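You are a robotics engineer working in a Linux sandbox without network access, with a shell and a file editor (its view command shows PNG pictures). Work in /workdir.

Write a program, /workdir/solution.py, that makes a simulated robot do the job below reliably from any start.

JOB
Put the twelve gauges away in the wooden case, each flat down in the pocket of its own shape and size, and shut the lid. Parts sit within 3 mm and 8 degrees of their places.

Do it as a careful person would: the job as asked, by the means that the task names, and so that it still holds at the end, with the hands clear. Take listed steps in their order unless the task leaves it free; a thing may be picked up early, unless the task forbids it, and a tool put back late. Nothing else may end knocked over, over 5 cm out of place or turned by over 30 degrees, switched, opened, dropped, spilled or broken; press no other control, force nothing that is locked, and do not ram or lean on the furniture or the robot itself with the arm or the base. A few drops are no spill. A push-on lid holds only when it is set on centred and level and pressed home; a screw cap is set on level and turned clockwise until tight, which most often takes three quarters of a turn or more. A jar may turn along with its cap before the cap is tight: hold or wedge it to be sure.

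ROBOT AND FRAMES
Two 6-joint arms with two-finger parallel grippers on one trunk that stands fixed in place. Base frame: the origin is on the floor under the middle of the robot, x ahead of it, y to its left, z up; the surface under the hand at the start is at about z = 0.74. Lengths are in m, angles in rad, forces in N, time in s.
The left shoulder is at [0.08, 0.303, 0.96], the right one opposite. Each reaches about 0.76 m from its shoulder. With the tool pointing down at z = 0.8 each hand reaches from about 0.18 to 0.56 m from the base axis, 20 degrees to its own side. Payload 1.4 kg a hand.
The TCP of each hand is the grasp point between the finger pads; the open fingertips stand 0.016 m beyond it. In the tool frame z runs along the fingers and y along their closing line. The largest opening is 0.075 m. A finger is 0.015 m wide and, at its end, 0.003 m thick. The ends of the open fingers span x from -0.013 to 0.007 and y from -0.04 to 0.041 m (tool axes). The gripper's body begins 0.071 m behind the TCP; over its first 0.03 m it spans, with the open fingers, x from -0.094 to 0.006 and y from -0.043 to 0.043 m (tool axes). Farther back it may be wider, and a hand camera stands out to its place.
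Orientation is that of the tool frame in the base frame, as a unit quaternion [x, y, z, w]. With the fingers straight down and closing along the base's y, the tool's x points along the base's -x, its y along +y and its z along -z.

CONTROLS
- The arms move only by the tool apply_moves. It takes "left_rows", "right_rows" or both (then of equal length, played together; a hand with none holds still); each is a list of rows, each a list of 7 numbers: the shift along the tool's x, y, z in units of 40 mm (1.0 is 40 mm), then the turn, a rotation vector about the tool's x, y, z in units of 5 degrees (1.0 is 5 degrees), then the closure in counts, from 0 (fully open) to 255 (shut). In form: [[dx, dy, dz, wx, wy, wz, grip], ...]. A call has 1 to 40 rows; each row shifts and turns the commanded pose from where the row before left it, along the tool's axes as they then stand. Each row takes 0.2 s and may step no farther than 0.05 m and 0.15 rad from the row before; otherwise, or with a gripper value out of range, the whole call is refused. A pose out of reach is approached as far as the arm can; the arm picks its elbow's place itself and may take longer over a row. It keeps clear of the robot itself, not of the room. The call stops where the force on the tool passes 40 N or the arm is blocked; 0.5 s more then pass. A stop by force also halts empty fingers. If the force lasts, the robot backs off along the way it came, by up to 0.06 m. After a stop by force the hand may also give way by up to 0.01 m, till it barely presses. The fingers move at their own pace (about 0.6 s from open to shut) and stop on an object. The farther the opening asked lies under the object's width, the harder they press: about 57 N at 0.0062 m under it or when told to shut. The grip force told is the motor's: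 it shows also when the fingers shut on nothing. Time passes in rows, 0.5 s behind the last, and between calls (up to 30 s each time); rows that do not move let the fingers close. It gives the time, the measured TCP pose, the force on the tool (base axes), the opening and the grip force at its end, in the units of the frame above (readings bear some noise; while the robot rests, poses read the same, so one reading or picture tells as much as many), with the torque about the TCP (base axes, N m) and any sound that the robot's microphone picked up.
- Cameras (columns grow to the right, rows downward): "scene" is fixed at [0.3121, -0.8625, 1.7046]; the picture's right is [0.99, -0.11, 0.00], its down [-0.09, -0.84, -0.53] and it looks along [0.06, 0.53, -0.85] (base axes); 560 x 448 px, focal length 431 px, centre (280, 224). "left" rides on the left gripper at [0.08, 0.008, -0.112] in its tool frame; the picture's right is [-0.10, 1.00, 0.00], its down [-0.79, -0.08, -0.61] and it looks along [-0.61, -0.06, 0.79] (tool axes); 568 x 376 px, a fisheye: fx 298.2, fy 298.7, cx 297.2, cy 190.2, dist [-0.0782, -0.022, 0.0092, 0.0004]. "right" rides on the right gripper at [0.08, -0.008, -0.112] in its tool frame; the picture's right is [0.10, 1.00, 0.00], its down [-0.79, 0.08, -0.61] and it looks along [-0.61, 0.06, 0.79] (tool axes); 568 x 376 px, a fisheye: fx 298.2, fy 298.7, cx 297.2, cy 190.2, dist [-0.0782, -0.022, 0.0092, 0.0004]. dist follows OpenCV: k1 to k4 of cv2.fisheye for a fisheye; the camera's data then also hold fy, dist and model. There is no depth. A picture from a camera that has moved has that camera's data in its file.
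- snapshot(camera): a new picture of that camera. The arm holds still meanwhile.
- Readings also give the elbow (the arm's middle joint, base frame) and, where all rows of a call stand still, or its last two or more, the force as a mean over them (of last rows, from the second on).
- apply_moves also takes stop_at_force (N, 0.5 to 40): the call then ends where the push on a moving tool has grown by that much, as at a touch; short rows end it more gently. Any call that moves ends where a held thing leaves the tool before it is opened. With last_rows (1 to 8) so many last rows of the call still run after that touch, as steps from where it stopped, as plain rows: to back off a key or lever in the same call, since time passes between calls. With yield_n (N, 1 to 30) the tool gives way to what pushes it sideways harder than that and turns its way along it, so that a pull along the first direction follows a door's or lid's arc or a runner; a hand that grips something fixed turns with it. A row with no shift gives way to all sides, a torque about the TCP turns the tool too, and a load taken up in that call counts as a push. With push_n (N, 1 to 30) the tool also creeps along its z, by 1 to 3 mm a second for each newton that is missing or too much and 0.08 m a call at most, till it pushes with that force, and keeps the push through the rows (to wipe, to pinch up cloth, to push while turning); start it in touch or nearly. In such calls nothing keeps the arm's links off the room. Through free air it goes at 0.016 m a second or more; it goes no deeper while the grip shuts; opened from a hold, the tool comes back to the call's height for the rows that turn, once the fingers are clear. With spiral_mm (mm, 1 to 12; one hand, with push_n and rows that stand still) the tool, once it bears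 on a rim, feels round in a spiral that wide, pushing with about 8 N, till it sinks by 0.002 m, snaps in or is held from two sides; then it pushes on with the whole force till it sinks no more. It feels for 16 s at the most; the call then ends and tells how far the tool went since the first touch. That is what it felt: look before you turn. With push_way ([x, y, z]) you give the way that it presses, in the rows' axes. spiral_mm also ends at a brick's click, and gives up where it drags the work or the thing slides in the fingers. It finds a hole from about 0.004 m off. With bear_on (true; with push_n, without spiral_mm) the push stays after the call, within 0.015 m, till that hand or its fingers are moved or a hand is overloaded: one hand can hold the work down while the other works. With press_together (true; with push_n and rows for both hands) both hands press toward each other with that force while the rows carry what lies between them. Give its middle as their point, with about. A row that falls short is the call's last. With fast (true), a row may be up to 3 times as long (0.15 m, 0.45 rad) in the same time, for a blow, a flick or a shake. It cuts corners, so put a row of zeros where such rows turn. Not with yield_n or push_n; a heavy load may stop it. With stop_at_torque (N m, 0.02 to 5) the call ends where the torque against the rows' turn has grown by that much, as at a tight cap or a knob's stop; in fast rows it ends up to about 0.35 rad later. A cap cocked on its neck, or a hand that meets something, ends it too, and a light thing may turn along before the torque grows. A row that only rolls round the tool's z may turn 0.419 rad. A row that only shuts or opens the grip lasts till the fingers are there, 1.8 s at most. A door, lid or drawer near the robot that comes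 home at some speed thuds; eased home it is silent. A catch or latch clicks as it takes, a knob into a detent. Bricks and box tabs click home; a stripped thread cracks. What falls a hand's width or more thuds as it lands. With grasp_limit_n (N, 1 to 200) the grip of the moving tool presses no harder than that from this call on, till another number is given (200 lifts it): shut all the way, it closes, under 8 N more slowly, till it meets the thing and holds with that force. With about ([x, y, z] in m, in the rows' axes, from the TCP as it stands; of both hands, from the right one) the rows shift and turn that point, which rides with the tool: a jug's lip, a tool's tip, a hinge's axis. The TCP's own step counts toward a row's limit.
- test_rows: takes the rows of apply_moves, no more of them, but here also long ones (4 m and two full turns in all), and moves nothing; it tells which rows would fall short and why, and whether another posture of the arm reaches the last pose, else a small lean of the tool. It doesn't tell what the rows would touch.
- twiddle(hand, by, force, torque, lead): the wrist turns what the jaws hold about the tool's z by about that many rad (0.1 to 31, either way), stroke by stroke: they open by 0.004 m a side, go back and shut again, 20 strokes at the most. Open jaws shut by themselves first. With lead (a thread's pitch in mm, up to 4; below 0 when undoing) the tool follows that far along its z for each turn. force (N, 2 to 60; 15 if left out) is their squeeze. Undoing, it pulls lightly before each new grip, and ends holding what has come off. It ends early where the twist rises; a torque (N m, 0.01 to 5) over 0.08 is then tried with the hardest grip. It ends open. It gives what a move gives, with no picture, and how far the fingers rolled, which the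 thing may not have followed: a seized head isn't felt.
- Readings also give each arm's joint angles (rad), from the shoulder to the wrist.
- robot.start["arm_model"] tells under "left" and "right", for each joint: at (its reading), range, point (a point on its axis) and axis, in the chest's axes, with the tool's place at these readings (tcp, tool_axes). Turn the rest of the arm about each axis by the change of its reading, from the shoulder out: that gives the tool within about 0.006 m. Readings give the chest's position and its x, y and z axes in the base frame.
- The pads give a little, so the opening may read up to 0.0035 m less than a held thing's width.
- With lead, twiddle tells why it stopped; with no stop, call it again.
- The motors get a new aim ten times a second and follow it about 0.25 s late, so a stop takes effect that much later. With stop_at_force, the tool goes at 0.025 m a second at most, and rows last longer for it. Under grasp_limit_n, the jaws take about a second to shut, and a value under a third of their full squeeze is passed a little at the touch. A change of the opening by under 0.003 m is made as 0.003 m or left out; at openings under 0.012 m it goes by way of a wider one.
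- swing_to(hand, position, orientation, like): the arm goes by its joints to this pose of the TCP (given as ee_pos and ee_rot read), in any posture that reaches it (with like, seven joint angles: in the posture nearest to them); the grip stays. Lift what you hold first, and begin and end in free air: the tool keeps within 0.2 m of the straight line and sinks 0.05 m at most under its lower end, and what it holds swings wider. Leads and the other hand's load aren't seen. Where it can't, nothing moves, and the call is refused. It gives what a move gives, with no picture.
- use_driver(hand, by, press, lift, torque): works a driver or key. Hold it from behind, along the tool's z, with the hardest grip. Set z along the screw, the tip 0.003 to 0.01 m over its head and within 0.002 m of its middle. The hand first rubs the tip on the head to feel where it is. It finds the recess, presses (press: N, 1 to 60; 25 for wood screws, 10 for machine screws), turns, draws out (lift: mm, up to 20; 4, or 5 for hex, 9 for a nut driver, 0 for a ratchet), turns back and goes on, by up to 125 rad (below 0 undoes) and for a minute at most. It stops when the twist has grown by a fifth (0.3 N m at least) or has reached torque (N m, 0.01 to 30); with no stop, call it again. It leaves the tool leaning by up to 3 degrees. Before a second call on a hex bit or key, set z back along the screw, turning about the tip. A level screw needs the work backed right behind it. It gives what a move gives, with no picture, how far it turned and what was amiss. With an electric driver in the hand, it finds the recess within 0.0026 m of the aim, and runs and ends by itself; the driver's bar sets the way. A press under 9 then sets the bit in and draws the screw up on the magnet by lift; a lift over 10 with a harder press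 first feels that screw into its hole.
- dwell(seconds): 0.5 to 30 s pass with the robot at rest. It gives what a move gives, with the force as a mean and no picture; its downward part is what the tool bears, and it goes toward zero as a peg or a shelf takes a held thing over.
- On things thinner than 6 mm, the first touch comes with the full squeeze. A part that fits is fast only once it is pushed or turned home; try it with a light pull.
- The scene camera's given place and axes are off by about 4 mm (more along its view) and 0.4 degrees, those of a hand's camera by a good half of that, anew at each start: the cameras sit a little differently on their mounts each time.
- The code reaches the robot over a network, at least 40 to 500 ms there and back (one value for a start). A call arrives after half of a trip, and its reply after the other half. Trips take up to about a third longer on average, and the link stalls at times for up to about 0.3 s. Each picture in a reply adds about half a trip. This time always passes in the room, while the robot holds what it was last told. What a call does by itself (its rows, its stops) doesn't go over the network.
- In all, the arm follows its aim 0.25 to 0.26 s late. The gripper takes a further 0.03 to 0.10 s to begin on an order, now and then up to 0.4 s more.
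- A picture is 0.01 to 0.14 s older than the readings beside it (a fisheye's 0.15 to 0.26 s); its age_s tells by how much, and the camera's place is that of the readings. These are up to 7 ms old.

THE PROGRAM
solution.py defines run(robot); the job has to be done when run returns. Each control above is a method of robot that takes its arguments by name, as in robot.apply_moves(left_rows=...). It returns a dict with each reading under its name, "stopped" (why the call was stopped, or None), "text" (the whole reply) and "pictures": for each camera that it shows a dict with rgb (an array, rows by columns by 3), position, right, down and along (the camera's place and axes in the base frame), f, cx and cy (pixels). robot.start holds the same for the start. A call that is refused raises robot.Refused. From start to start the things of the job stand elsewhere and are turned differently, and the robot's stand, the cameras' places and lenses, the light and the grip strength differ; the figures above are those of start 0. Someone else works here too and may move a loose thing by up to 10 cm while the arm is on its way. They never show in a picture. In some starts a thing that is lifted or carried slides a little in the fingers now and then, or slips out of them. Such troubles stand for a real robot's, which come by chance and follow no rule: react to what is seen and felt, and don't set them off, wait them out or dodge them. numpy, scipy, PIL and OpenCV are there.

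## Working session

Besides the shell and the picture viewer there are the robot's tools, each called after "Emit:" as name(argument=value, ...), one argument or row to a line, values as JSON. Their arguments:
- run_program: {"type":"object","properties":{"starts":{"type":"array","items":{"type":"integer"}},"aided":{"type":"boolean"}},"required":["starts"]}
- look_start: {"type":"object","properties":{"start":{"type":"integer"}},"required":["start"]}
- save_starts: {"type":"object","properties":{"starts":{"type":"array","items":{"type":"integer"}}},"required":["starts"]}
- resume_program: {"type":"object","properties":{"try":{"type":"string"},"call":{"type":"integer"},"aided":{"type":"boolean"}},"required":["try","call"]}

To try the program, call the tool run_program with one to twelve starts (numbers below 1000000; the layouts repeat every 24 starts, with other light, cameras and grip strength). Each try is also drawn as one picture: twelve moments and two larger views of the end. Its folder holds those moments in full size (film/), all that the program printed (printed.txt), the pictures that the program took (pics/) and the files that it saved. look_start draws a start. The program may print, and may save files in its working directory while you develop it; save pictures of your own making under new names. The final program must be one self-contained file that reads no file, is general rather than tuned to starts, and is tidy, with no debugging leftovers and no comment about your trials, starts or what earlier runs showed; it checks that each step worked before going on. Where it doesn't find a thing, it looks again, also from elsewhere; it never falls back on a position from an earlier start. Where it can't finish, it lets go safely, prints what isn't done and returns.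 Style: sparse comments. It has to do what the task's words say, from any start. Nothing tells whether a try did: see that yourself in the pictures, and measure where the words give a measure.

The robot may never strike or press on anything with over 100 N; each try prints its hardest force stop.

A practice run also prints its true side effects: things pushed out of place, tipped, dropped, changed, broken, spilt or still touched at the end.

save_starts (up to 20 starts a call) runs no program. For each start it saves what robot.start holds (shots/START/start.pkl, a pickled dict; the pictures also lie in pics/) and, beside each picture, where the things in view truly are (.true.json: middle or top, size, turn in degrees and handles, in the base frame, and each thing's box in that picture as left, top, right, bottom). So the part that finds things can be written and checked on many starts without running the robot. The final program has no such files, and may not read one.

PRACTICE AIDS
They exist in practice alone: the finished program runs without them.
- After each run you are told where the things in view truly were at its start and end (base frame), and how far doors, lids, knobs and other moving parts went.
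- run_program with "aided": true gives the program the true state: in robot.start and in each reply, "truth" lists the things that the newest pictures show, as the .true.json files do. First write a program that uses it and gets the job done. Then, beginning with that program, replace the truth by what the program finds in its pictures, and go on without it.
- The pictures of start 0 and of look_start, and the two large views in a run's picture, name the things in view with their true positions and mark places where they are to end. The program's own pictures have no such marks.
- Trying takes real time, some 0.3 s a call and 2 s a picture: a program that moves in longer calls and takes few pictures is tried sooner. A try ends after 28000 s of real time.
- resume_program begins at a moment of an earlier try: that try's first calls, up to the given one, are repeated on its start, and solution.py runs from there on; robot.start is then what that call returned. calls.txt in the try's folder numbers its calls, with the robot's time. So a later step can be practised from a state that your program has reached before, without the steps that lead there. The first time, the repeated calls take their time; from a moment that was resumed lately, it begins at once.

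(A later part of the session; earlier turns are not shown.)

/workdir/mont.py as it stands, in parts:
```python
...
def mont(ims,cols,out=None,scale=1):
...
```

```bash
cd /workdir; sed -n 1235,1446p solution.py; sed -n 1768,1877p solution.py
```

```text
    def gauge_fitter(self, picture, gauge, pose):
        eye, level = picture.pose[:3, 3], self.level(gauge.middle(pose))
        hulls = self.gauge_hulls([gauge, REST]) + (self.case_hulls() if level == TABLE else self.lid_hulls())
        mask = picture.without([hull for hull in hulls if norm(hull - eye).min() < norm(pose[:3, 3] - eye)
                                and hull[:, 2].max() > pose[2, 3] + 0.005 and not self.held])
        sunk = level + 0.001 if TABLE < level > pose[2, 3] + 0.003 else 0
        return functools.partial(fit_edges, picture, mask, functools.partial(edges_above, gauge, pose, sunk),
                                 inv(picture.pose) @ pose)

    def track_gauge(self, picture, gauge):
        """Fit a gauge where it is expected or, failing that, some strides away."""
        pose, prior = self.belief.pose("gauge"), self.expect(picture, "gauge")[1]
        fit = self.gauge_fitter(picture, gauge, pose)
        best, doubt = fit(prior, (5, 3, 2, 1.5)), 0
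        count = int(np.clip(np.sqrt(np.trace(prior[:3, :3])) / 0.0015, 2, 6))
        strides, lead = np.c_[0.0045 * pose[:2, :3], np.zeros((2, 3))], 0.15
        steps = grid(*[range(-count, count + 1)] * 2)
        if self.held:
            strides, steps, lead = np.array([[*-0.004 * pose[2, :3], 0, 0, 0]]), grid(range(4)), 0.3
        if best.share < 1 - lead:
            wider = (2 + count) * strides.T @ strides
            firsts = np.column_stack(steps) @ strides
            rough = sorted((fit(prior + wider, (6,), first) for first in firsts), key=by_score)
            far = max((fit(prior + wider, (4, 2, 1.5), f.deviation) for f in rough[-5:]), key=by_score)
            if far.share > best.share + lead and far.score > best.score:
                best, doubt = far, wider
        good = best.share > 0.5 and best.matched > 5
        if good:
            self.belief.loosen("gauge", doubt)
            sight = (inv(pose) @ picture.pose)[:3, 3]
            slack = np.diag(np.square([0.0002] * 3 + [0.025, 0.025, 0.012]))
            slack[:3, :3] += 0.02 ** 2 * np.outer(sight, sight)
            self.accept(picture, "gauge", best, slack)
        return good

    def seat_match(self, picture, gauge):
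        """The share of its edges that a gauge shows where they belong when it lies flat in its pocket."""
        self.belief.put("gauge", gauge.seat, on_table(0.001, 0.02 * (not gauge.round), 0.0004), "case")
        prior = self.expect(picture, "gauge")[1]
        fit = self.gauge_fitter(picture, gauge, self.case @ gauge.seat)(prior, (5, 3, 2, 1.5))
        return fit.matched / max(fit.visible, 12)

    def leeway(self, gauge, pose, picture):
        """Covariance of a lying gauge's pose: on the open table it lies flat, which helps little in a low view."""
        beside_case = Solid(self.case, CASE_BOX).distance(gauge.middle(pose)) < gauge.radius
        free = beside_case or self.level(gauge.middle(pose)) > TABLE
        sight = picture.pose[:3, 3] - gauge.middle(pose)
        ranging = np.r_[0.003 * sight[:2] / max(sight[2], 0.04), np.zeros(4)]
        rise = 0.005 if free else 0.003 * (gauge.shape == "ball" and pose[2, 3] > TABLE + 0.004)
        rise = np.clip(norm(ranging) - 0.003, rise, 0.005)
        spin = 0.1 * (not gauge.round or pose[2, 2] < 0.5)
        turns = np.array([0.15 * free, 0.15 * free, spin]) * (gauge.shape != "ball")
        root = adjoint(inv(pose) @ shift(*gauge.middle(pose))) @ np.c_[np.diag([0.004, 0.004, rise, *turns]), ranging]
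        return root @ root.T

    def seek(self, picture, gauge, spot):
        """Look around a spot for a dropped gauge, which may lie anyhow."""
        may_perch = gauge.shape == "ball" and REST in self.lying
        hulls = self.gauge_hulls([gauge] + [REST] * may_perch) + self.lid_hulls() * int(self.lid_angle > 0.3)
        finishes = finish_maps(picture).clip(0, 0.3) - felt_map(picture)
        evidence = gauge_evidence(picture, picture.without(hulls), finishes)
        start = shift(*spot[:2], self.level(spot))
        near_case = Solid(self.case, CASE_BOX).distance(start[:3, 3]) < 0.06
        reach = int(min(0.11 * picture.focal[0] / norm((picture.pose - start)[:3, 3]), 135))
        loose = np.float32([(layer + cv2.dilate(layer, disc(3))) / 2 + 0.15 * (layer != 0) for layer in evidence])
        matches = [match_gauge(picture, loose, gauge, start @ pose, reach) for pose in attitudes(gauge, near_case)]
        found = []
        for match in sorted(matches, key=by_score)[-20:]:
            middle = gauge.middle(match.pose)
            moved, perch = (picture.ground(picture.pixels(middle[None])[0], middle[2] - start[2, 3] + level)
                            for level in (self.level(middle), TABLE + REST.height))
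            if may_perch and on_rest(self.lying[REST], perch):
                moved = perch
            pose = match_gauge(picture, loose, gauge, shift(*moved - middle) @ match.pose, 5).pose
            fit = self.gauge_fitter(picture, gauge, pose)(2 * self.leeway(gauge, pose, picture), (7, 5, 3, 2, 1.5))
            match = match_gauge(picture, evidence, gauge, pose @ from_vector(fit.deviation), 1)
            match.score *= fit.share + 0.15 * (match.pose[2, 2] > 0.99)
            if fit.share > 0.55 and fit.share * match.share > 0.17:
                found.append(match)
        return max(found, key=by_score).pose if found else None

    def adopt(self, gauge, pose):
        """Take note of how a dropped gauge has been found to lie."""
        self.forget(gauge, pose[:3, 3])
        off = inv(self.case @ gauge.seat) @ pose
        turn = wrap(yaw_of(off), 2 * np.pi / gauge.turns) * (not gauge.round)
        if norm(off[:2, 3]) < 0.003 and off[2, 3] < 0.004 and off[2, 2] > 0.995 and abs(turn) < 0.1:
            self.seated.add(gauge)
        elif pose[2, 2] > 0.995 and pose[2, 3] < TABLE + 0.004:
            self.remember(gauge, flat(*pose[:2, 3], TABLE, yaw_of(pose)))
        else:
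            self.lying[gauge] = self.fallen[gauge] = pose
            self.certain.add(gauge)

    def lose(self, gauge, place):
        self.forget(gauge, place)
        self.seated.discard(gauge)
        self.lost[gauge] = place
        self.distrust(place, 1.0 if gauge.round else 0.3)

    def look(self, camera):
        picture = self.snap(camera)
        self.track_case(picture)
        if self.held and self.belief.parent["gauge"] == camera:
            self.belief.loosen("gauge", [0.0003, 0.0003, 0.0005] + [0.003] * 3)
            self.track_gauge(picture, self.held)
        return picture

    def map_table(self, picture, mask):
        smooth = cv2.blur(picture.rgb, (3, 3))
        votes = np.where(is_table(smooth), smooth[..., 2] > 0.7 * TABLE_COLOUR[2], -0.7) * mask
        eye = picture.pose[:3, 3]
        steep = norm(FLOOR - eye[:2]) < 2 * (eye[2] - TABLE)
        self.table_votes += seen_from_above(picture, votes.astype(np.float32), TABLE) * steep
        region = cv2.morphologyEx((self.table_votes > 0.3).astype(np.uint8), cv2.MORPH_OPEN, disc(3))
        labels = cv2.connectedComponents(region)[1]
        beside_case = labels[(norm(FLOOR - self.case[:2, 3]) < 0.25) & (labels > 0)]
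        if len(beside_case):
            hull = cv2.convexHull(FLOOR[np.isin(labels, beside_case)].astype(np.float32))
            self.table = cv2.approxPolyDP(hull, 0.005, True)[:, 0].astype(float)

    def walls(self):
        """Walls may stand just beyond the table and the robot's own space."""
        around = [pose[:2, 3] + polygon(0.06, 6) for pose in self.lying.values()]
        floor = np.vstack([self.table, corners((-0.25, -0.42), (0.35, 0.42)), *around]).astype(np.float32)
        return Walls(widened(cv2.convexHull(floor)[:, 0].astype(float), 0.06))

    def survey(self, picture):
        """Bring the list of things on the table up to date with a picture."""
        picture.pose = self.belief.pose(picture.camera)
        if not self.calibrated(picture):
            return
        mask = picture.without(self.case_hulls() + self.gauge_hulls(self.lying.keys() - self.fallen.keys()))
        self.map_table(picture, mask)
        quality = view_quality(picture, mask, FLOOR.reshape(-1, 2))
        self.covered = np.maximum(self.covered, quality.reshape(self.covered.shape))
        busy = (picture.edges[0] > 0.9) & mask
        rows, columns = np.nonzero(busy)
        self.finds = [find for find in self.finds if not seen_bare(picture, mask, busy, find)]
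        busy[rows, columns] = inset(self.table, picture.ground(np.c_[columns, rows], TABLE)) > 0.012
        wanted = [gauge for gauge in (*GAUGES, REST) if gauge not in {*self.seated, *self.fallen, self.held}]
        for matches in recognise(picture, gauge_evidence(picture, mask, finish_maps(picture)), busy, wanted):
            best = matches[0]
            near = [find for find in self.finds if (find.best is REST) == (best.gauge is REST)
                    and norm(find.place[:2] - best.pose[:2, 3]) < max(0.024, best.gauge.radius)]
            if not near:
                self.finds.append(Find({}, {}))
            elif best.gauge is REST and best.share < 0.6:
                continue
            shape = silhouette(picture, best.gauge, best.pose)
            visible = mask[shape].sum() / (shape.sum() + 1)
            weight = best.share * visible ** 4 / max(norm((picture.pose - best.pose)[:3, 3]), 0.15) * picture.focal[0]
            (near or self.finds)[-1].add(matches, weight / 1000)
        self.name_finds(wanted)

    def name_finds(self, wanted):
        if REST in self.certain:
            self.finds = [find for find in self.finds if find.best is REST or find.best.shape == "ball"
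                          or not on_rest(self.lying[REST], find.place)]
        votes = np.array([[find.votes.get(gauge, 0) / (find.weight + 0.1) for gauge in wanted] for find in self.finds])
        self.lying, self.certain = dict(self.fallen), set(self.fallen)
        for row, column in zip(*linear_sum_assignment(votes.reshape(-1, len(wanted)), True)):
            if votes[row, column] > 0.7 * votes[row].max():
                self.lying[wanted[column]] = self.finds[row].poses[wanted[column]]
                if self.finds[row].weight > 0.35:
                    self.certain.add(wanted[column])

    def remember(self, gauge, pose):
        self.finds.append(Find({gauge: 1.0}, {gauge: pose}, 1.0, 1.0))
        self.lying[gauge] = pose
        self.certain.add(gauge)

    def forget(self, gauge, place):
        self.finds = [find for find in self.finds if find.best is REST or norm((find.place - place)[:2]) > 0.024]
        for known in (self.lying, self.fallen, self.lost):
            known.pop(gauge, None)
        self.certain.discard(gauge)

    def distrust(self, place, radius):
        self.covered[norm(FLOOR - place[:2]) < radius] = 0


def view_quality(picture, mask, spots):
    """From 0 to 1: how well a gauge at each spot on the table would show."""
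    points = raised(spots, TABLE + 0.012)
    sight = picture.pose[:3, 3] - points
    scale = picture.focal[0] / norm(sight)
    u, v = np.clip(picture.pixels(points), 0, np.array(mask.shape[::-1]) - 1).astype(int).T
    room = cv2.distanceTransform(mask, cv2.DIST_L2, 3)[v, u] / scale
    return np.clip(room / 0.015 - 0.6, 0, 1) * np.clip(scale * unit(sight)[:, 2] / 700, 0, 1)


def seen_bare(picture, mask, busy, find):
    shape = cv2.dilate(silhouette(picture, find.best, find.poses[find.best]).astype(np.uint8), disc(3)) > 0
    return shape.sum() > 250 and mask[shape].mean() > 0.85 and busy[shape].sum() < 0.5 * np.sqrt(shape.sum())


# ---------------------------------------------------------------- moving an arm

ROW_UNITS = np.repeat([0.04, np.radians(5)], 3)
ROW_GRAIN = np.repeat([0.0001, 0.001], 3)
FRICTION = np.array([0.006, 0.0075, 0.011, 0.0055, 0.0096, 0.007])
LOAD_FRICTION = np.array([0, 0.0015, 0, 0, 0, 0])
DROOP = np.array([0, 0.0004, 0.0006, 0, 0, 0])
STIFFNESS = np.array([80, 80, 80, 10, 10, 10])
RUN_UP = np.array([0.01, 0.015, 0.015, 0.02, 0.022, 0.02])
WRIST_LEAD = np.array([0, 0, 0, 1.0, 1.0, 1.0])
USUAL_TORQUE = gravity_torque(np.array([0, 0.7, 1.3, 0.9, 0, 0]))
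FOLDED = np.array([[0, -0.6, 1.7, 1.2, 0, 0], [0, -0.3, 1.3, 1.3, 0, 0], [0, 0.1, 0.9, 1.3, 0, 0]])
MARGIN = 0.025

    return centred @ inv(middle)


def aslant(sight):
    return unit(sight)[..., 2] < np.cos(0.55)


def plausible(heights, low, high):
    return 1 / (1 + ((heights - heights.clip(low, high)) / 0.001) ** 2) ** 2


class Hands:
    def __init__(self, scene):
        self.scene, self.belief, self.arms = scene, scene.belief, list(scene.arms.values())
        self.arm, self.kind = self.arms[0], None

    def space(self, arm, but=()):
        held = self.scene.held
        load = load_balls(held, self.belief.value["gauge"]) if held and arm is self.arm else None
        return Space(arm, self.scene.solids(but), arm.asked_opening or arm.opening, load, arm.other.q)

    def park(self, *arms):
        for arm in arms or (self.arm, self.arm.other):
            if np.abs(arm.q - PARKED[arm.side]).max() > 0.1:
                arm.travel(self.space(arm), PARKED[arm.side])

    def go(self, arm, pose, pace=1.0):
        self.park(arm.other)
        self.arm = arm
        arm.travel(self.space(arm), arm.solve(pose), pace)

    def viewpoints(self, arm, spots):
        """Poses to look from, how well each shows the spots, and how much it shows of the case."""
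        swing, out, height, tilt, turn = grid(np.arange(-1.2, 1.1, 0.3), [0.22, 0.32, 0.42, 0.52, 0.62], [0.9, 1.04],
                                              [-0.2, 0.15, 0.5, 0.85], [-1.5, 0, 1.5])
        q = inverse(arm.base, flat(*arm.base[:2, 3], 0, arm.side * swing) @ shift(out, 0, height)
                    @ aim(0, tilt) @ rot(2, turn))
        q = q[arm.reaches(q, -0.03)]
        q = q[self.space(arm).headroom(q) > MARGIN + 0.003]
        picture, case, lid = self.scene.open_view[arm.name], self.scene.case_hulls(), self.scene.lid_hulls()
        pockets = carry(self.scene.case, np.array([gauge.seat[:3, 3] for gauge in GAUGES]))[:, :2]
        for pose in forward(arm.base, RANDOM.permutation(q)[:90]):
            picture.pose = pose @ self.belief.value[arm.camera]
            inside = (inv(self.belief.pose("lid")) @ picture.pose)[2, 3] < 0.03
            yield (arm, pose, view_quality(picture, picture.without(case), spots),
                   view_quality(picture, picture.without(lid), pockets).mean() * (1 if inside else 0.3))

    def look_from(self, arm, pose, opening=WIDE):
        arm.asked_opening = opening
        self.go(arm, pose)
        picture = self.scene.look(arm.name)
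        self.scene.survey(picture)
        return picture

    def look_at(self, spot, slanting=False):
        """A picture of a spot from above, taken from another side each time."""
        yaw, tilt, back = grid(np.arange(-6, 7) * 0.4, np.arange(-2, 4) * 0.25, [0.1, 0.14, 0.2])
        tools = shift(*spot[:2], self.scene.level(spot)) @ aim(yaw, tilt) @ shift(0.02, 0, -back)
        costs = np.array([pose_costs(arm, tools, up(-0.02) @ tools, self.scene.solids(), WIDE) + (arm is not self.arm)
                          for arm in self.arms]) + 4 * tilt ** 2 + 15 * back + RANDOM.uniform(0, 4, len(tools))
        costs += 10 * slanting * ~aslant(carry(tools, LENS[None])[:, 0] - spot)
        if costs.min() == np.inf:
            return self.scene.look("scene")
        side, index = np.unravel_index(costs.argmin(), costs.shape)
        return self.look_from(self.arms[side], tools[index])

    def find_lost(self, gauge, spots):
        scene = self.scene
        for spot in spots:
            pose = scene.seek(self.look_at(spot), gauge, spot)
            if pose is not None:
                scene.adopt(gauge, pose)
                return

    def search(self):
        """Look for missing gauges where they were lost, all over the table, and on the case."""
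        scene = self.scene
        for gauge, place in list(scene.lost.items()):
            self.find_lost(gauge, [place] * 2)
        self.search_table()
        for gauge in scene.lost.keys() - scene.certain:
            hunches = [scene.lying[gauge][:3, 3]] if gauge in scene.lying else []
            self.find_lost(gauge, [*hunches, *carry(scene.case, np.outer([-0.1, 0, 0.1], [1, 0, 0]))])

    def search_table(self):
        """Look at the parts of the table not yet seen well, the most telling view first."""
        scene = self.scene

        def settled():
            return scene.certain.issuperset(scene.unseated)

        if settled() and all(scene.calibrated(view) for view in scene.open_view.values()):
            return
        self.park()
        scene.survey(scene.look("scene"))
        cells = np.zeros(scene.covered.shape, bool)
        cells[::3, ::3] = True
        cells &= (inset(scene.table, FLOOR) > 0.02) & (norm(np.abs(FLOOR) - SHOULDER[:2]) < 0.74)
        views = [view for arm in self.arms for view in self.viewpoints(arm, FLOOR[cells])]
        for arm in self.arms:
            for view in sorted((view for view in views if view[0] is arm), key=lambda view: -view[3])[:3]:
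                if not scene.calibrated(scene.open_view[arm.name]):
                    self.look_from(*view[:2])
        for _ in range(12):
            gains = [np.maximum(quality.clip(0, 0.7) - scene.covered[cells], 0).sum() * min(1, 0.6 + of_case)
                     * (1 if arm is self.arm else 0.6) for arm, _, quality, of_case in views]
            if settled() or max(gains, default=0) < 8:
                return
            self.look_from(*views.pop(np.argmax(gains))[:2])
```

```bash
cd /workdir; for s in 348 349 350 351 352 353 354 355 356 357 358 359; do stat -c "%w %y %n" runs/034_start$s/film.png; done; ls runs/034_start350/pics/*.png | tail -30 | xargs -n1 basename | tr '\n' ' '; echo; ls runs/034_start355/pics/*.png | xargs -n1 basename | tr '\n' ' '; ls *.py dev
```

```text
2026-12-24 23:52:31.233122501 +0000 1970-01-01 00:00:00.000000000 +0000 runs/034_start348/film.png
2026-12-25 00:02:37.009095296 +0000 1970-01-01 00:00:00.000000000 +0000 runs/034_start349/film.png
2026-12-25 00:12:33.793068495 +0000 1970-01-01 00:00:00.000000000 +0000 runs/034_start350/film.png
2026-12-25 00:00:33.809100829 +0000 1970-01-01 00:00:00.000000000 +0000 runs/034_start351/film.png
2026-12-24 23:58:30.721106356 +0000 1970-01-01 00:00:00.000000000 +0000 runs/034_start352/film.png
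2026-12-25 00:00:33.913100824 +0000 1970-01-01 00:00:00.000000000 +0000 runs/034_start353/film.png
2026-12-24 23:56:15.137112445 +0000 1970-01-01 00:00:00.000000000 +0000 runs/034_start354/film.png
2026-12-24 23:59:25.677103888 +0000 1970-01-01 00:00:00.000000000 +0000 runs/034_start355/film.png
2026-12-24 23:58:41.465105874 +0000 1970-01-01 00:00:00.000000000 +0000 runs/034_start356/film.png
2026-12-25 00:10:26.701074203 +0000 1970-01-01 00:00:00.000000000 +0000 runs/034_start357/film.png
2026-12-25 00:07:18.917082636 +0000 1970-01-01 00:00:00.000000000 +0000 runs/034_start358/film.png
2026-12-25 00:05:15.177088193 +0000 1970-01-01 00:00:00.000000000 +0000 runs/034_start359/film.png
752_right.png 757_left.png 760_left.png 763_left.png 769_left.png 772_left.png 780_right.png 783_right.png 786_right.png 790_right.png 794_right.png 797_right.png 801_right.png 806_right.png 809_right.png 812_right.png 817_right.png 820_right.png 824_right.png 827_right.png 830_right.png 834_right.png 837_right.png 840_right.png 843_right.png 846_right.png 849_right.png 852_right.png 855_right.png 859_right.png 
000_left.png 000_right.png 000_scene.png 006_scene.png 010_right.png 015_right.png 019_right.png 023_right.png 028_right.png 032_right.png 043_scene.png 045_right.png 050_right.png 054_right.png 062_right.png 066_right.png 074_right.png 078_right.png 089_scene.png 091_right.png 097_left.png 102_left.png 108_left.png 111_left.png 121_right.png 124_right.png 128_right.png 135_right.png 138_right.png 143_right.png 148_right.png 154_right.png 158_right.png 162_right.png 167_right.png 171_right.png 175_right.png 181_right.png 186_right.png 189_right.png 196_right.png 200_right.png 204_right.png 210_right.png 215_right.png 218_right.png 222_right.png 225_right.png 228_right.png 235_right.png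 238_right.png 242_right.png 248_right.png 252_right.png 256_right.png 260_right.png 267_right.png 270_right.png 273_right.png 278_right.png 284_right.png 287_right.png 290_right.png 300_right.png 304_right.png 307_right.png 310_right.png 314_right.png 322_right.png 325_right.png 330_right.png 336_right.png 339_right.png 343_right.png 348_right.png 351_right.png 356_right.png 362_right.png 365_right.png 370_right.png 377_right.png 381_right.png 385_right.png 388_right.png 396_right.png 399_right.png 403_right.png 409_right.png 412_right.png 416_right.png 422_right.png 426_right.png 429_right.png 434_right.png 439_left.png 442_left.png 445_left.png 450_left.png 453_left.png 461_right.png 464_right.png 467_right.png 473_right.png 476_right.png 481_right.png 487_right.png 490_right.png 493_right.png 497_right.png 503_right.png 507_right.png 511_right.png 516_right.png 520_right.png 524_right.png 528_right.png 531_right.png 535_right.png 539_right.png 542_right.png 545_right.png 548_right.png 551_right.png 554_right.png 557_right.png 560_right.png 563_right.png 566_right.png 570_right.png build.py
dv.py
e1.py
e10.py
e11.py
e12.py
e13.py
e14.py
e15.py
e16.py
e17.py
e2.py
e20.py
e21.py
e22.py
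e3.py
e4.py
e5.py
e6.py
e7.py
e8.py
e9.py
ed.py
final.py
gv.py
ld.py
lg.py
lib.py
lib_old.py
lv.py
meas.py
mock.py
mont.py
o2.py
o3.py
o4.py
o5.py
o6.py
o7.py
o8.py
off.py
pk.py
plot.py
pv.py
rp.py
sid.py
solution.py
solution_018.py
solution_020.py
solution_026.py
solution_030.py
solution_032.py
solution_033.py
t1.py
t10.py
t10lib.py
t11.py
t12.py
t13.py
t14.py
t15.py
t16.py
t17.py
t18.py
t19.py
t2.py
t20.py
t21.py
t22.py
t23.py
t24.py
t25.py
t26.py
t27.py
t28.py
t29.py
t3.py
t30.py
t31.py
t32.py
t33.py
t34.py
t35.py
t36.py
t37.py
t38.py
t39.py
t4.py
t40.py
t41.py
t42.py
t43.py
t44.py
t45.py
t46.py
t47.py
t48.py
t49.py
t5.py
t50.py
t51.py
t52.py
t53.py
t54.py
t55.py
t56.py
t57.py
t58.py
t59.py
t6.py
t60.py
t61.py
t62.py
t63.py
t64.py
t65.py
t66.py
t67.py
t68.py
t69.py
t7.py
t70.py
t71.py
t72.py
t73.py
t74.py
t75.py
t76.py
t77.py
t78.py
t79.py
t8.py
t80.py
t81.py
t82.py
t83.py
t84.py
t85.py
t86.py
t87.py
t88.py
t89.py
t9.py
t90.py
t91.py
t92.py
t93.py
tv.py
undef.py

dev:
__pycache__
c0.py
hook.py
k0.py
r1.py
r2.py
trk.py
```

View /workdir/runs/034_start355/film.png

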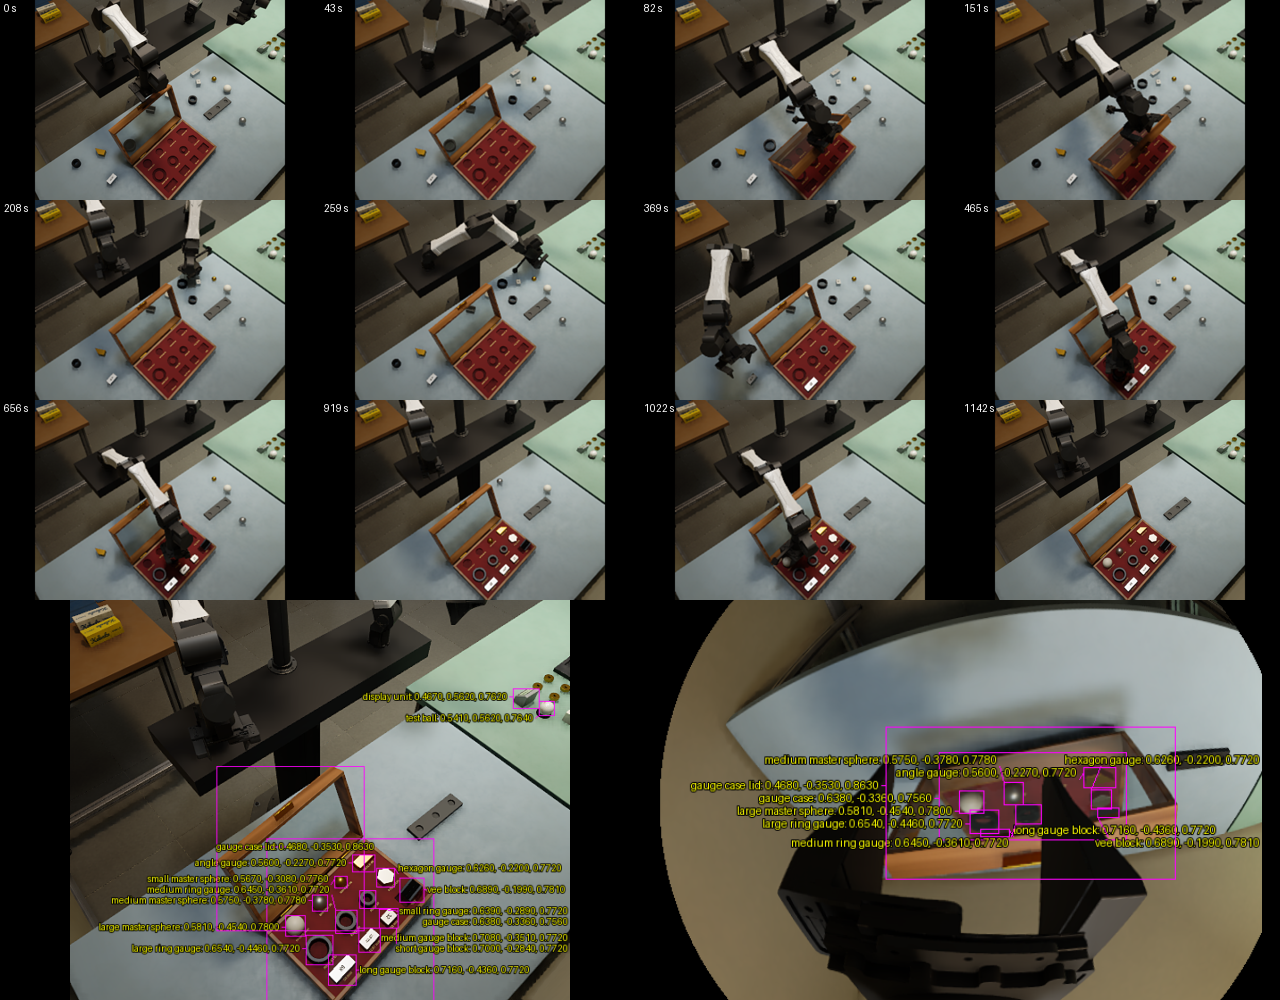

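View /workdir/runs/034_start350/film.png

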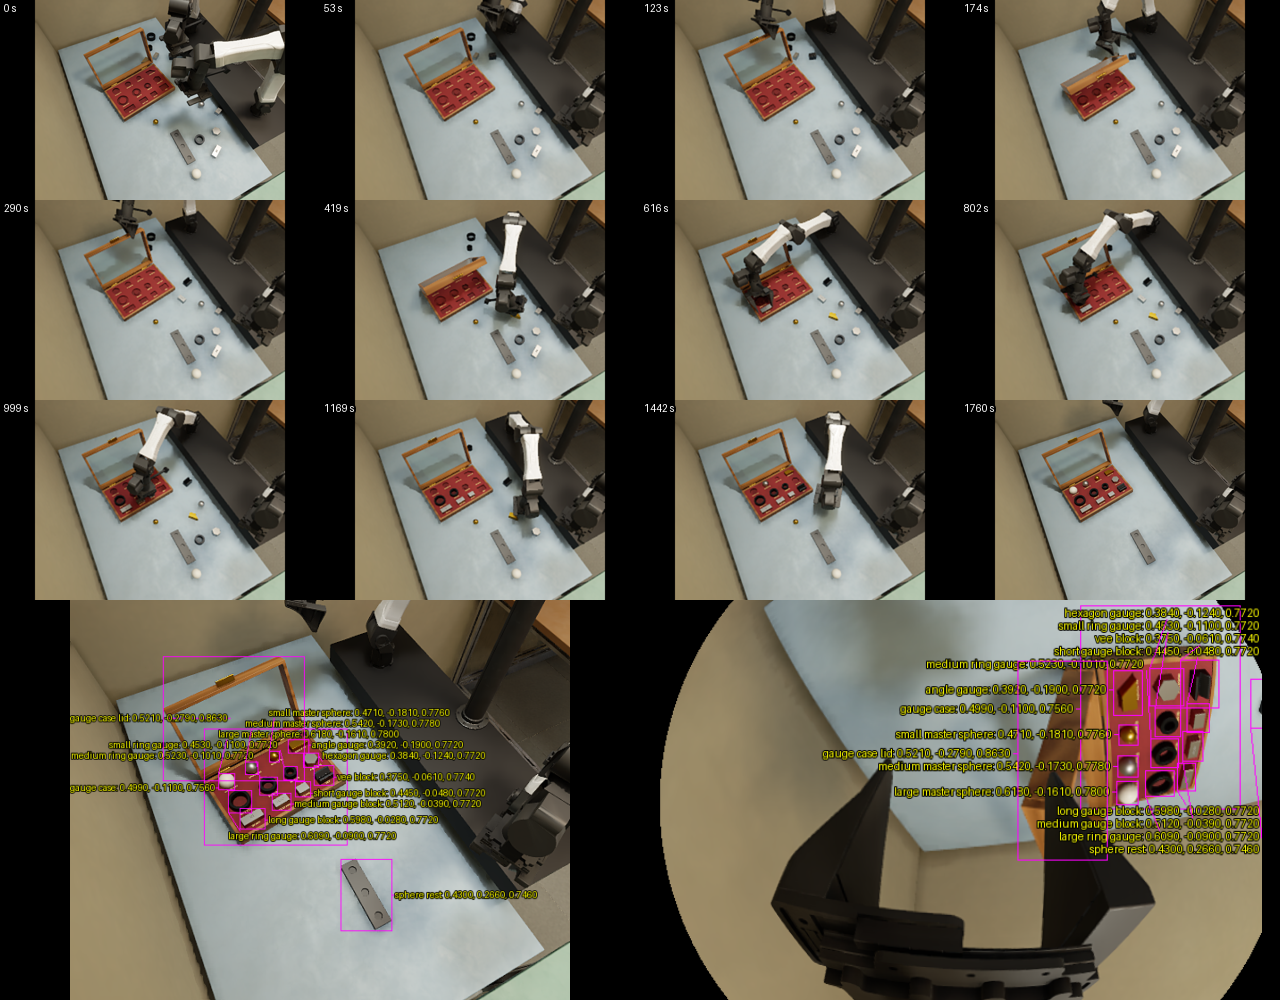

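```bash
cd /workdir; for s in 350 355; do echo == $s; grep -n "left the tool" runs/034_start$s/calls.txt | cut -c1-160; done; head -3 runs/034_start350/calls.txt | cut -c1-200; n=$(grep -n "left the tool" runs/034_start350/calls.txt | head -1 | cut -d: -f1); awk '{print}' runs/034_start350/calls.txt | cut -c1-70 | sed -n 255,345p | paste - - | column -t -s$'\t'; sed -n 1688,1768p solution.py; sed -n 1903,1957p solution.py; sed -n 2495,2532p solution.py; sed -n 2442,2479p solution.py; sed -n 2592,2610p solution.py; grep -n "SEAT_MATCHES\b.*=\|PATIENCE.*=" solution.py; cat mont.py | head -30
```

```text
== 350
== 355
1 0.9 s swing_to
2 1.9 s swing_to
3 9.1 s apply_moves
def grasps(gauge):
    """Tool poses in the gauge's frame, their widths and their risks; those of a column are alike by symmetry."""
    count, sphere = {1: 2, 2: 4}.get(gauge.turns, gauge.turns), gauge.shape == "ball"
    # Tilt and bank in degrees; millimetres by which the grasp is shallower than usual, off the middle, and lower.
    if sphere:
        styles = [grid(np.arange(-36, 57, 4), (-25, 0, 25), 0, 0, 0), grid((-12, 12), 0, 4, 0, 0),
                  grid(np.arange(48, 61, 2), (-12, 0, 12), (2, 5), 0, 0)]
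    else:
        styles = [grid(np.arange(-36, 57, 4), 0, 0, 0, 0), grid((44, 48, 52, 54, 56), 0, 4, 0, 0),
                  grid((-40, -36, -30), 0, 2, 0 if gauge.bore else (7, 14), (0, 9)),
                  grid((48, 52, 56), 0, 2, () if gauge.bore else (-7, -12), 0),
                  grid(58, 0, 2, () if gauge.bore else (-9, -12, -15), -3)]
    yaws = np.radians(np.c_[:count] * 360 / count + 30 * (count == 6))
    tilt, bank, short, off, low = np.hstack(styles)
    lifts = np.where(sphere, gauge.radius, 0.0215 - (short * np.cos(np.radians(tilt)) + low) / 1000)
    tools = (flat(gauge.balance, 0, 0, yaws) @ shift(off / 1000, 0, lifts)
             @ aim(0, np.radians(tilt), np.radians(bank)) @ up(-short / 1000))
    widths = np.ptp(np.c_[-np.sin(yaws), np.cos(yaws)] @ gauge.outline.T, axis=1, keepdims=True).round(4)
    widths, risks = np.broadcast_arrays(widths, (short / 4) ** 2 + np.abs(off) / 7 + np.abs(low) / 18)
    shape = (-1, 1) if sphere else (gauge.turns, -1)
    return tools.reshape(*shape, 4, 4), widths.reshape(shape), risks.reshape(shape)


def toppled_grasps(gauge, pose):
    """The frame about whose y a toppled gauge is to be turned; then tool poses and width along and across that axis."""
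    axes = np.vstack([np.eye(3), -np.eye(3)])
    top = axes[np.argmax(axes @ pose[2, :3])]
    level = [axis for axis in axes if not axis @ top and not (axis[0] and gauge.turns == 1)]
    pivot = max(level, key=lambda axis: np.cross(top, axis) @ [0.3, 0, 1])
    frame = shift(gauge.balance, 0, gauge.height / 2)
    frame[:3, :3] = np.c_[np.cross(pivot, top), pivot, top]
    holds = aim(*grid([0, np.pi], np.radians(np.arange(-36, 57, 4))))
    sizes = np.ptp(gauge_hull(gauge) @ frame[:3, :3], axis=0)
    return frame, *[(frame @ holds, sizes[1]), (frame @ rot(2, np.pi / 2) @ holds, sizes[0])][:len(level) // 2]


def pose_costs(arm, tools, before, solids, opening):
    """How awkward each tool pose is to take, coming from a pose before it; infinite where it cannot be done."""
    q, earlier = inverse(arm.base, tools), inverse(arm.base, before)
    possible = arm.reaches(q) & arm.reaches(earlier, 0.03)
    costs, opening = np.full(possible.shape, np.inf), np.broadcast_to(np.minimum(opening, WIDE), possible.shape)
    for width in np.unique(opening[possible]):
        some, space = possible & (opening == width), Space(arm, solids, width)
        gap = np.minimum(space.clearance(q[some]), space.clearance(earlier[some]) + 0.004)
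        costs[some] = np.where(gap > 0, 4 * np.exp(-gap.clip(0) / 0.003), np.inf)
    low, high = arm.limits
    strain = np.exp(-np.minimum(q - low, high - q).clip(0) / 0.08).sum(-1)
    sight = np.linspace(carry(tools, PINCH[None]), carry(before, LENS[None]), 12)[..., 0, :]
    hidden = np.clip(1 - TRUNK[0].distance(sight).min(0) / 0.01, 0, 1)
    return costs + strain + 5 * hidden + 0.3 * q[..., 4] ** 2 + 0.1 * q[..., 5] ** 2


def under_beam(pose):
    return TRUNK[0].distance(pose[:3, 3]) < 0.055


def grasp_costs(arm, gauge, pose, solids, spare=0.018, thinning=1):
    tools, widths, risks = (array[::thinning if gauge.bore else 1] for array in grasps(gauge))
    tools = pose @ tools
    before = tools @ up(-0.02) if under_beam(pose) else up(0.02) @ tools
    costs = risks + pose_costs(arm, tools, before, solids, widths + spare)
    return costs + (lean_of(tools @ rot(1, -0.1)) / (0.65 if gauge.shape == "ball" else 0.52)) ** 2


def pocket_costs(arm, gauge, case, solids, thinning=1):
    body = Solid(up(-0.006 * (gauge.shape == "ball")) @ case, CASE_BOX)
    return grasp_costs(arm, gauge, case @ gauge.seat, [body] + solids[1:], 0.009, thinning)


def laid(gauge, poses):
    """The poses, moved up or down till the gauge just touches the table."""
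    return up(TABLE - carry(poses, gauge_hull(gauge))[..., 2].min(-1)) @ poses


def clamped(gauge, in_hand, grasp):
    """Where shut jaws leave a gauge: in their middle, square to the pads."""
    middle = up(gauge.height / 2)
    centred = in_hand @ middle
    centred[1, 3] = 0
    centred[:3, :3] = cv2.Rodrigues(np.cross((in_hand @ grasp)[:3, 1], [0, 1, 0]))[0] @ in_hand[:3, :3]
    return centred @ inv(middle)
    def supposed(self, gauge):
        """Where a gauge is taken to lie: one that seems just out of reach may well be a little nearer."""
        pose, fixtures = self.scene.lying[gauge], self.scene.solids(GAUGES)[3:]
        outward = (pose[:3, 3] - SHOULDER * np.sign(pose[:3, 3])) * [1, 1, 0]
        for step in (0, 0.006, 0.012, 0.018) if norm(outward) > 0.66 else ():
            nearer = shift(*-step * unit(outward)) @ pose
            if any(grasp_costs(arm, gauge, nearer, fixtures).min() < np.inf for arm in self.arms):
                return nearer
        return pose

    def pick(self, arm, gauge, kind):
        row = np.argmin(grasp_costs(arm, gauge, self.supposed(gauge), self.scene.solids([gauge]))[:, kind])
        self.take(arm, gauge, *(array[row, kind] for array in grasps(gauge)[:2]))
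        self.kind = kind

    def take(self, arm, gauge, grasp, width):
        scene, belief, planned, self.kind = self.scene, self.belief, self.scene.lying[gauge], None
        arm.asked_opening = narrow = min(WIDE, width + 0.02)
        tool = self.supposed(gauge) @ grasp
        away = self.way_out(arm, tool, 0.03 + gauge.height / 2, [gauge])
        above = shift(*away) @ tool
        roomy = Space(arm, scene.solids([gauge]), WIDE).clearance(arm.solve(above[None]))[0] > 0.014
        picture = self.look_from(arm, above, WIDE if roomy else narrow)
        found = scene.lying.get(gauge)
        if found is None or norm((found - planned)[:3, 3]) > 0.015:
            scene.distrust(planned[:3, 3], 0.15)
            raise Trouble(f"the {gauge.name} is not where it was")
        turn = wrap(yaw_of(found) - yaw_of(planned), 2 * np.pi / gauge.turns) * (not gauge.round)
        if abs(turn) > 0.2:
            raise Trouble(f"the {gauge.name} is turned another way")
        found = shift(*(found - planned)[:3, 3]) @ planned @ rot(2, turn)
        belief.put("gauge", found, scene.leeway(gauge, found, picture))
        if not scene.track_gauge(picture, gauge):
            scene.lose(gauge, gauge.middle(found))
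            raise Trouble(f"the {gauge.name} is not to be seen")
        arm.asked_opening = narrow
        try:
            self.close_in(arm, lambda: belief.pose("gauge") @ grasp, away, lambda view: scene.track_gauge(view, gauge),
                          SPHERE_TOLERANCE if gauge.shape == "ball" else GRASP_TOLERANCE)
        except Trouble:
            scene.forget(gauge, found[:3, 3])
            scene.adopt(gauge, shift(*(belief.pose("gauge") - found)[:2, 3], 0) @ found)
            raise
        arm.jaws(0)
        if not -0.0036 < arm.opening - width < 0.002:
            scene.lose(gauge, gauge.middle(found))
            raise Trouble(f"the grip on the {gauge.name} is not its width")
        spread = [0.001, 0.001, 0.0012] + [0.015 * (gauge.shape != "ball")] * 2 + [0.012 * (not gauge.round)]
        belief.put("gauge", clamped(gauge, inv(arm.pose) @ belief.pose("gauge"), grasp), spread, arm.name)
        scene.held = gauge
        scene.forget(gauge, found[:3, 3])
        arm.exert(gauge.weight * UP)
        arm.follow(arm.solve([up(0.002 if under_beam(found) else 0.008) @ arm.pose, shift(*away) @ arm.pose]), 0.3)
        self.check_grip()

    def spots(self, gauge, place):
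        """Free places on the table, those handy for both arms first."""
        scene = self.scene
        points, unseen = raised(FLOOR[::4, ::4].reshape(-1, 2), TABLE + 0.012), scene.covered[::4, ::4].ravel() < 0.25
        solids = scene.solids([gauge]) + self.sweep(place) + ([] if self.near_home() else self.sweep(self.home))
        gaps = [solid.distance(points) for solid in solids] + [inset(scene.table, points) + 0.015]
        room = np.min(gaps, 0) - gauge.radius
        reach = norm(np.abs(points[:, :2]) - SHOULDER[:2])
        handy = norm(points[:, :2] - [0.33, 0]) - np.minimum(room, 0.07) + RANDOM.uniform(0, 0.35, len(points))
        order = [n for n in np.argsort(handy + 0.2 * unseen) if room[n] > 0.035 and 0.15 < reach[n] < 0.6]
        if not order:
            raise Trouble(f"there is no place to set the {gauge.name} down")
        return flat(*points[order, :2].T, TABLE, RANDOM.uniform(0, 2 * np.pi, len(order)))[:120]

    def route(self, gauge, start, place, solids, stopover=False):
        """Cheapest way into the pocket: its cost, the arm and kind of grasp, and where to set down first, if at all.

        `start` holds the cost of beginning with each arm and kind of grasp."""
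        scene, arms = self.scene, self.hands.arms
        later = scene.solids([gauge], place, LID_OPEN)
        last = np.array([pocket_costs(arm, gauge, place, later, 2).min(0) for arm in arms])
        last += self.failures[gauge] * RANDOM.uniform(0, 2, last.shape)
        options = [((start + last + 99 * stopover), None)]
        spots, costs = [], []
        for spot in self.spots(gauge, place) if options[0][0].min() > start.min() + last.min() + REGRASP else ():
            spots.append(spot)
            costs.append([grasp_costs(arm, gauge, spot, solids + later[:3], thinning=2).min(0) for arm in arms])
            table = np.array(costs)
            onward = (table + last).min((1, 2), keepdims=True) + REGRASP
            onward = np.minimum(onward, (table + (table + onward).min(0)).min((1, 2), keepdims=True) + REGRASP)
            options[1:] = zip(start + table + onward, spots)
            least = min(totals.min() for totals, _ in options)
            if least < start.min() + last.min() + REGRASP + 0.15 * len(spots):
                break
        totals, spot = min(options, key=lambda option: option[0].min())
        side, kind = np.unravel_index(totals.argmin(), totals.shape)
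        return totals.min(), arms[side], kind, spot

    def within_reach(self, case, limit, gauges, hemmed_in=()):
        """Whether the pockets of these gauges can be filled; one that cannot goes to the front of the list."""
        opened, dipped = (self.scene.solids(self.scene.unseated, case, angle) for angle in (LID_OPEN, self.lowest_lid))
        dipped[1].box += LID_BERTH * np.c_[[-1, 1]] * (self.lowest_lid > 0)
        for gauge in hemmed_in:
            allowed = limit + max(self.fetch_cost(gauge, opened[3:]) - 3.5, 0)
            if not any(self.fetch_cost(gauge, solids) < allowed for solids in (dipped, opened)):
                return False
        for gauge in gauges:
            if self.pocket_cost(gauge, case, opened) > limit:
                gauges.sort(key=lambda other: other is not gauge)
                return False
        return True

    def hemmed_in(self):
        """The gauges on the table that cannot be taken unless the case makes room."""
        scene = self.scene
        return [gauge for gauge, pose in scene.lying.items()
                if gauge is not REST and scene.level(gauge.middle(pose)) == TABLE
                and not self.within_reach(scene.case, HARD, [], [gauge])
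                and self.fetch_cost(gauge, scene.solids(GAUGES)[3:]) < np.inf]

    def working_place(self):
        """The nearest pose of the case at which the hands reach all that is left to do."""
        scene, needs = self.scene, (self.scene.unseated, self.hemmed_in())
        if self.within_reach(scene.case, HARD, *needs):
            return scene.case
        x, y, turn = grid(np.arange(-10, 3) * 0.02, np.arange(-8, 9) * 0.035, np.arange(-7, 8) * 0.2)
        poses = shift(x, y, 0) @ scene.case @ rot(2, turn)
        poses = poses[inset(scene.table, carry(poses, corners(*CASE_BOX))).min(-1) > 0]
        poses = poses[room_to_pull(poses) > min(room_to_pull(scene.case) - 0.005, 0)]
        for thing in scene.lying.keys() & {REST, *needs[1]}:
            poses = poses[gap_to_case(poses, thing, scene.lying[thing]) > 0.015]
        for pose in poses[np.argsort(displacement(poses, scene.case))[:1200]]:
            if self.within_reach(shift(0.015, 0, 0) @ pose, HARD, *needs) and self.within_reach(pose, EASY, *needs):
                return pose
        return scene.case

    def prepare(self):
        """Bring every gauge and every pocket within reach, with the lid open."""
        scene = self.scene
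        self.hands.search()
        offset, stuck = inv(self.home) @ self.working_place(), self.hemmed_in()
        if displacement(scene.case, self.home @ offset) > 0.015:
            self.clear_the_way(offset)
            for _ in range(6):
                self.slider.stroke(self.home @ offset)
                if (displacement(scene.case, self.home @ offset) < 0.012
                        or self.within_reach(shift(0.005, 0, 0) @ scene.case, EASY, scene.unseated, stuck)):
                    break
            stuck = []
        self.clear_the_way(inv(self.home) @ scene.case, stuck)
        self.order = sorted(scene.unseated, key=self.urgency, reverse=True)
        self.pressing = {gauge for gauge in self.order if self.crowded_costs(gauge, scene.case).min() > HARD}
        if set(self.hemmed_in()) - set(stuck):
            raise Trouble("the case has to make more room")

1684:SEAT_MATCHES = (0.7, 0.67, 0.62)
2394:PATIENCE = 12
import cv2,numpy as np,sys
def mont(ims,cols,out=None,scale=1):
    ims=[cv2.imread(i) if isinstance(i,str) else i for i in ims]
    ims=[cv2.cvtColor(i,cv2.COLOR_GRAY2BGR) if i.ndim==2 else i for i in ims]
    if scale!=1: ims=[cv2.resize(i,None,fx=scale,fy=scale,interpolation=cv2.INTER_CUBIC if scale>1 else cv2.INTER_AREA) for i in ims]
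    h=max(i.shape[0] for i in ims);w=max(i.shape[1] for i in ims)
    rows=-(-len(ims)//cols)
    M=np.zeros((rows*h,cols*w,3),np.uint8)
    for k,i in enumerate(ims): M[k//cols*h:k//cols*h+i.shape[0],k%cols*w:k%cols*w+i.shape[1]]=i
    if out: cv2.imwrite(out,M)
    return M
if __name__=='__main__':
    mont(sys.argv[3:],int(sys.argv[1]),'v/m.png',float(sys.argv[2]))bash: column: command not found
```

```bash
cd /workdir; cat > m2.py <<'E'
import sys,glob,cv2,os
from mont import mont
def go(run,lo,hi,out,cols=6,sc=0.5):
    fs=[f for f in sorted(glob.glob(f'runs/{run}/pics/*.png')) if lo<=int(os.path.basename(f)[:3])<=hi]
    ims=[]
    for f in fs:
        i=cv2.imread(f); cv2.putText(i,os.path.basename(f)[:5],(5,35),0,1.2,(0,255,255),2); ims.append(i[:376])
    mont(ims,cols,out,sc)
go('034_start350',255,365,'v/a.png')
go('034_start355',215,315,'v/b.png')
E
python3 m2.py; awk '$2>560 && $2<640' runs/034_start350/calls.txt | head -3; awk '$2>465 && $2<470' runs/034_start355/calls.txt | head -2; sed -n 1100,1125p solution.py; sed -n 1958,2047p solution.py; sed -n 2568,2591p solution.py; sed -n 2484,2494p solution.py
```

```text
225 560.9 s apply_moves
226 562.1 s dwell
227 563.4 s dwell
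200 466.1 s dwell
201 467.2 s dwell

    def solids(self, but=(), case=None, lid_angle=None):
        """The obstacles as they are, or as they would be with the case or its lid moved."""
        case = self.case if case is None else case
        lowered = up(INSERT * any(gauge in self.fallen for gauge in but)) @ case
        return [*case_solids(lowered, self.lid_angle if lid_angle is None else lid_angle), self.walls()] + [
            Solid(pose, gauge.box, gauge.round) for gauge, pose in self.poses(case).items() if gauge not in but]

    def gauge_hulls(self, but=()):
        poses = self.poses(self.case) | ({self.held: self.belief.pose("gauge")} if self.held else {})
        return [carry(pose, gauge_hull(gauge)) for gauge, pose in poses.items() if gauge not in but]

    def lid_hulls(self):
        return list(carry(self.belief.pose("lid"), np.array(lid_hulls())))

    def case_hulls(self):
        tiles = [corners((x - 0.055, y - 0.0525, -0.032), (x + 0.055, y + 0.0525, 0))
                 for x in (-0.11, 0, 0.11) for y in (-0.0525, 0.0525)]
        return list(carry(self.case, np.array(tiles))) + self.lid_hulls()

    def snap(self, camera):
        if camera in self.arms:
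            self.arms[camera].settle()
        return self.develop(camera, self.robot.snapshot(camera=camera)["pictures"][camera])

    def develop(self, camera, data):
    def check_grip(self):
        if self.arm.opening < 0.015:
            raise Trouble(f"the {self.scene.held.name} has slipped out")

    def look_at_load(self):
        self.check_grip()
        return self.scene.look(self.arm.name)

    def carry_to(self, pose, costs, height):
        """Take the held gauge over a place; gives that place, turned to suit the hand."""
        gauge, in_hand = self.scene.held, self.belief.value["gauge"]
        planned = grasps(gauge)[0][np.argmin(costs[:, self.kind]), self.kind]
        if gauge.shape == "ball":
            in_hand = shift(*((in_hand - inv(planned)) @ up(gauge.radius))[:3, 3]) @ inv(planned)
            self.belief.put("gauge", in_hand, [0.0015] * 3 + [0] * 3, self.arm.name)
        turn = yaw_of(planned @ in_hand)
        pose = pose @ rot(2, turn - wrap(turn, 2 * np.pi / gauge.turns))
        self.go(self.arm, self.holding(pose, height), 0.35 if gauge.shape == "ball" else 0.7)
        return pose

    def holding(self, pose, height=0.0):
        """The tool pose that has the held gauge at some height over a place."""
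        return up(height) @ pose @ inv(self.belief.value["gauge"])

    def lower(self, goal, beyond=0.0):
        self.arm.approach(goal, 0.012 * UP, beyond)

    def let_go(self):
        arm, gauge = self.arm, self.scene.held
        self.scene.held = None
        arm.exert()
        arm.slide(arm.pose, 0.1)
        arm.jaws(arm.opening + 0.009)
        arm.slide(shift(*self.way_out(arm, arm.pose, 0.028 + gauge.height / 2, [gauge])) @ arm.pose, 0.25)

    def set_down(self, spot):
        scene, arm, gauge = self.scene, self.arm, self.scene.held
        spot = self.carry_to(spot, grasp_costs(arm, gauge, spot, scene.solids(), 0.009), 0.022)
        scene.survey(self.look_at_load())
        if min(solid.distance((spot @ up(0.01))[:3, 3]) for solid in scene.solids()) < gauge.radius + 0.004:
            raise Trouble("the place on the table is taken")
        self.lower(self.holding(spot), 0.004)
        self.look_at_load()
        if self.belief.pose("gauge")[2, 3] > TABLE + 0.001:
            arm.slide(up(-0.006) @ arm.aimed, 0.05)
        reached = self.belief.pose("gauge")
        scene.remember(gauge, flat(*reached[:2, 3], TABLE, yaw_of(reached)))
        self.let_go()

    def landing_costs(self, arm, gauge, landings, holds, width):
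        tools = landings[:, None] @ holds
        return pose_costs(arm, tools, up(0.02) @ tools, self.scene.solids([gauge]), width + 0.009)

    def lay_down(self, landing):
        """Leave the held gauge on the table in any attitude; it will have to be looked for."""
        gauge = self.scene.held
        self.go(self.arm, self.holding(landing, 0.022), 0.7)
        self.look_at_load()
        self.lower(self.holding(landing), 0.002)
        self.let_go()
        self.scene.lose(gauge, gauge.middle(landing))

    def unload(self, spots):
        gauge, pose = self.scene.held, self.belief.pose("gauge")
        landings = laid(gauge, spots @ shift(*-gauge.middle(pose)) @ pose)
        costs = self.landing_costs(self.arm, gauge, landings, inv(pose) @ self.arm.pose, self.arm.opening)
        self.lay_down(landings[costs.argmin()])

    def turn_over(self, gauge, spots):
        """Give a toppled gauge most of a quarter turn toward its foot, or else bring it where that can be done."""
        pose = self.scene.lying[gauge]
        frame, *pinches = toppled_grasps(gauge, pose)
        turned, carried = (laid(gauge, spots @ rot(1, turn) @ inv(frame)) for turn in (1.2, 0))

        def costs_at(poses, pinch):
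            return np.array([self.landing_costs(arm, gauge, poses, pinch[0], pinch[1] + 0.009) for arm in self.arms])

        turning = costs_at(turned, pinches[0])
        carrying = [costs_at(carried, pinch) for pinch in pinches]
        onward = (carrying[0] + turning.min(1, keepdims=True)).min((0, 2), keepdims=True).clip(0, 20) + 8
        options = [(turning, turned, pinches[0])]
        options += [(costs + onward, carried, pinch) for costs, pinch in zip(carrying, pinches)]
        options = [(costs + costs_at(pose[None], pinch), landings, *pinch) for costs, landings, pinch in options]
        costs, landings, holds, width = min(options, key=lambda option: option[0].min())
        if costs.min() == np.inf:
            raise Trouble(f"the {gauge.name} cannot be turned over")
        side, landing, hold = np.unravel_index(costs.argmin(), costs.shape)
        self.take(self.arms[side], gauge, holds[hold], width)
        self.lay_down(landings[landing])

    def clear_the_way(self, offset, stuck=()):
        """Take gauges from behind the lid and from where the case is to go; those hemmed in wait, unless stuck."""
        scene = self.scene

        def awkward():
            waiting = set(self.hemmed_in()) - set(stuck)
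            return [gauge for gauge in scene.unseated if gauge in scene.fallen
                    or gauge in scene.lying.keys() - waiting and self.in_the_way(gauge, self.home @ offset)]

        def behind_lid(gauge):
            now, dipped = (self.fetch_cost(gauge, scene.solids(scene.unseated, lid_angle=angle))
                           for angle in (None, self.lowest_lid))
            return now > max(EASY, dipped + 1.5)

        for _ in range(3):
            self.transfer(list(scene.fallen), self.home @ offset, stopover=True)
        if not {*scene.lying, *scene.lost}.issuperset(scene.unseated) or any(map(behind_lid, awkward())):
            self.lid.swing(self.lowest_lid, 0.1)
            self.hands.search()
        for _ in GAUGES:
            if not self.transfer(awkward(), self.home @ offset, stopover=True):
                break
        self.lid.swing(LID_OPEN, 0.1)

    def in_the_way(self, gauge, place):
        """Whether a gauge has to be moved before the case stands open at its working place."""
        scene = self.scene
        middle = (scene.lying[gauge] @ up(0.012))[:3, 3]
        if displacement(scene.case, place) > 0.015:
            if min(solid.distance(middle) for solid in self.sweep(place)) < gauge.radius + 0.03:
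                return True
        solids = scene.solids(scene.unseated, place, LID_OPEN)
        cost = self.fetch_cost(gauge, solids)
        return cost > EASY and cost > self.fetch_cost(gauge, solids[3:]) + 2
```

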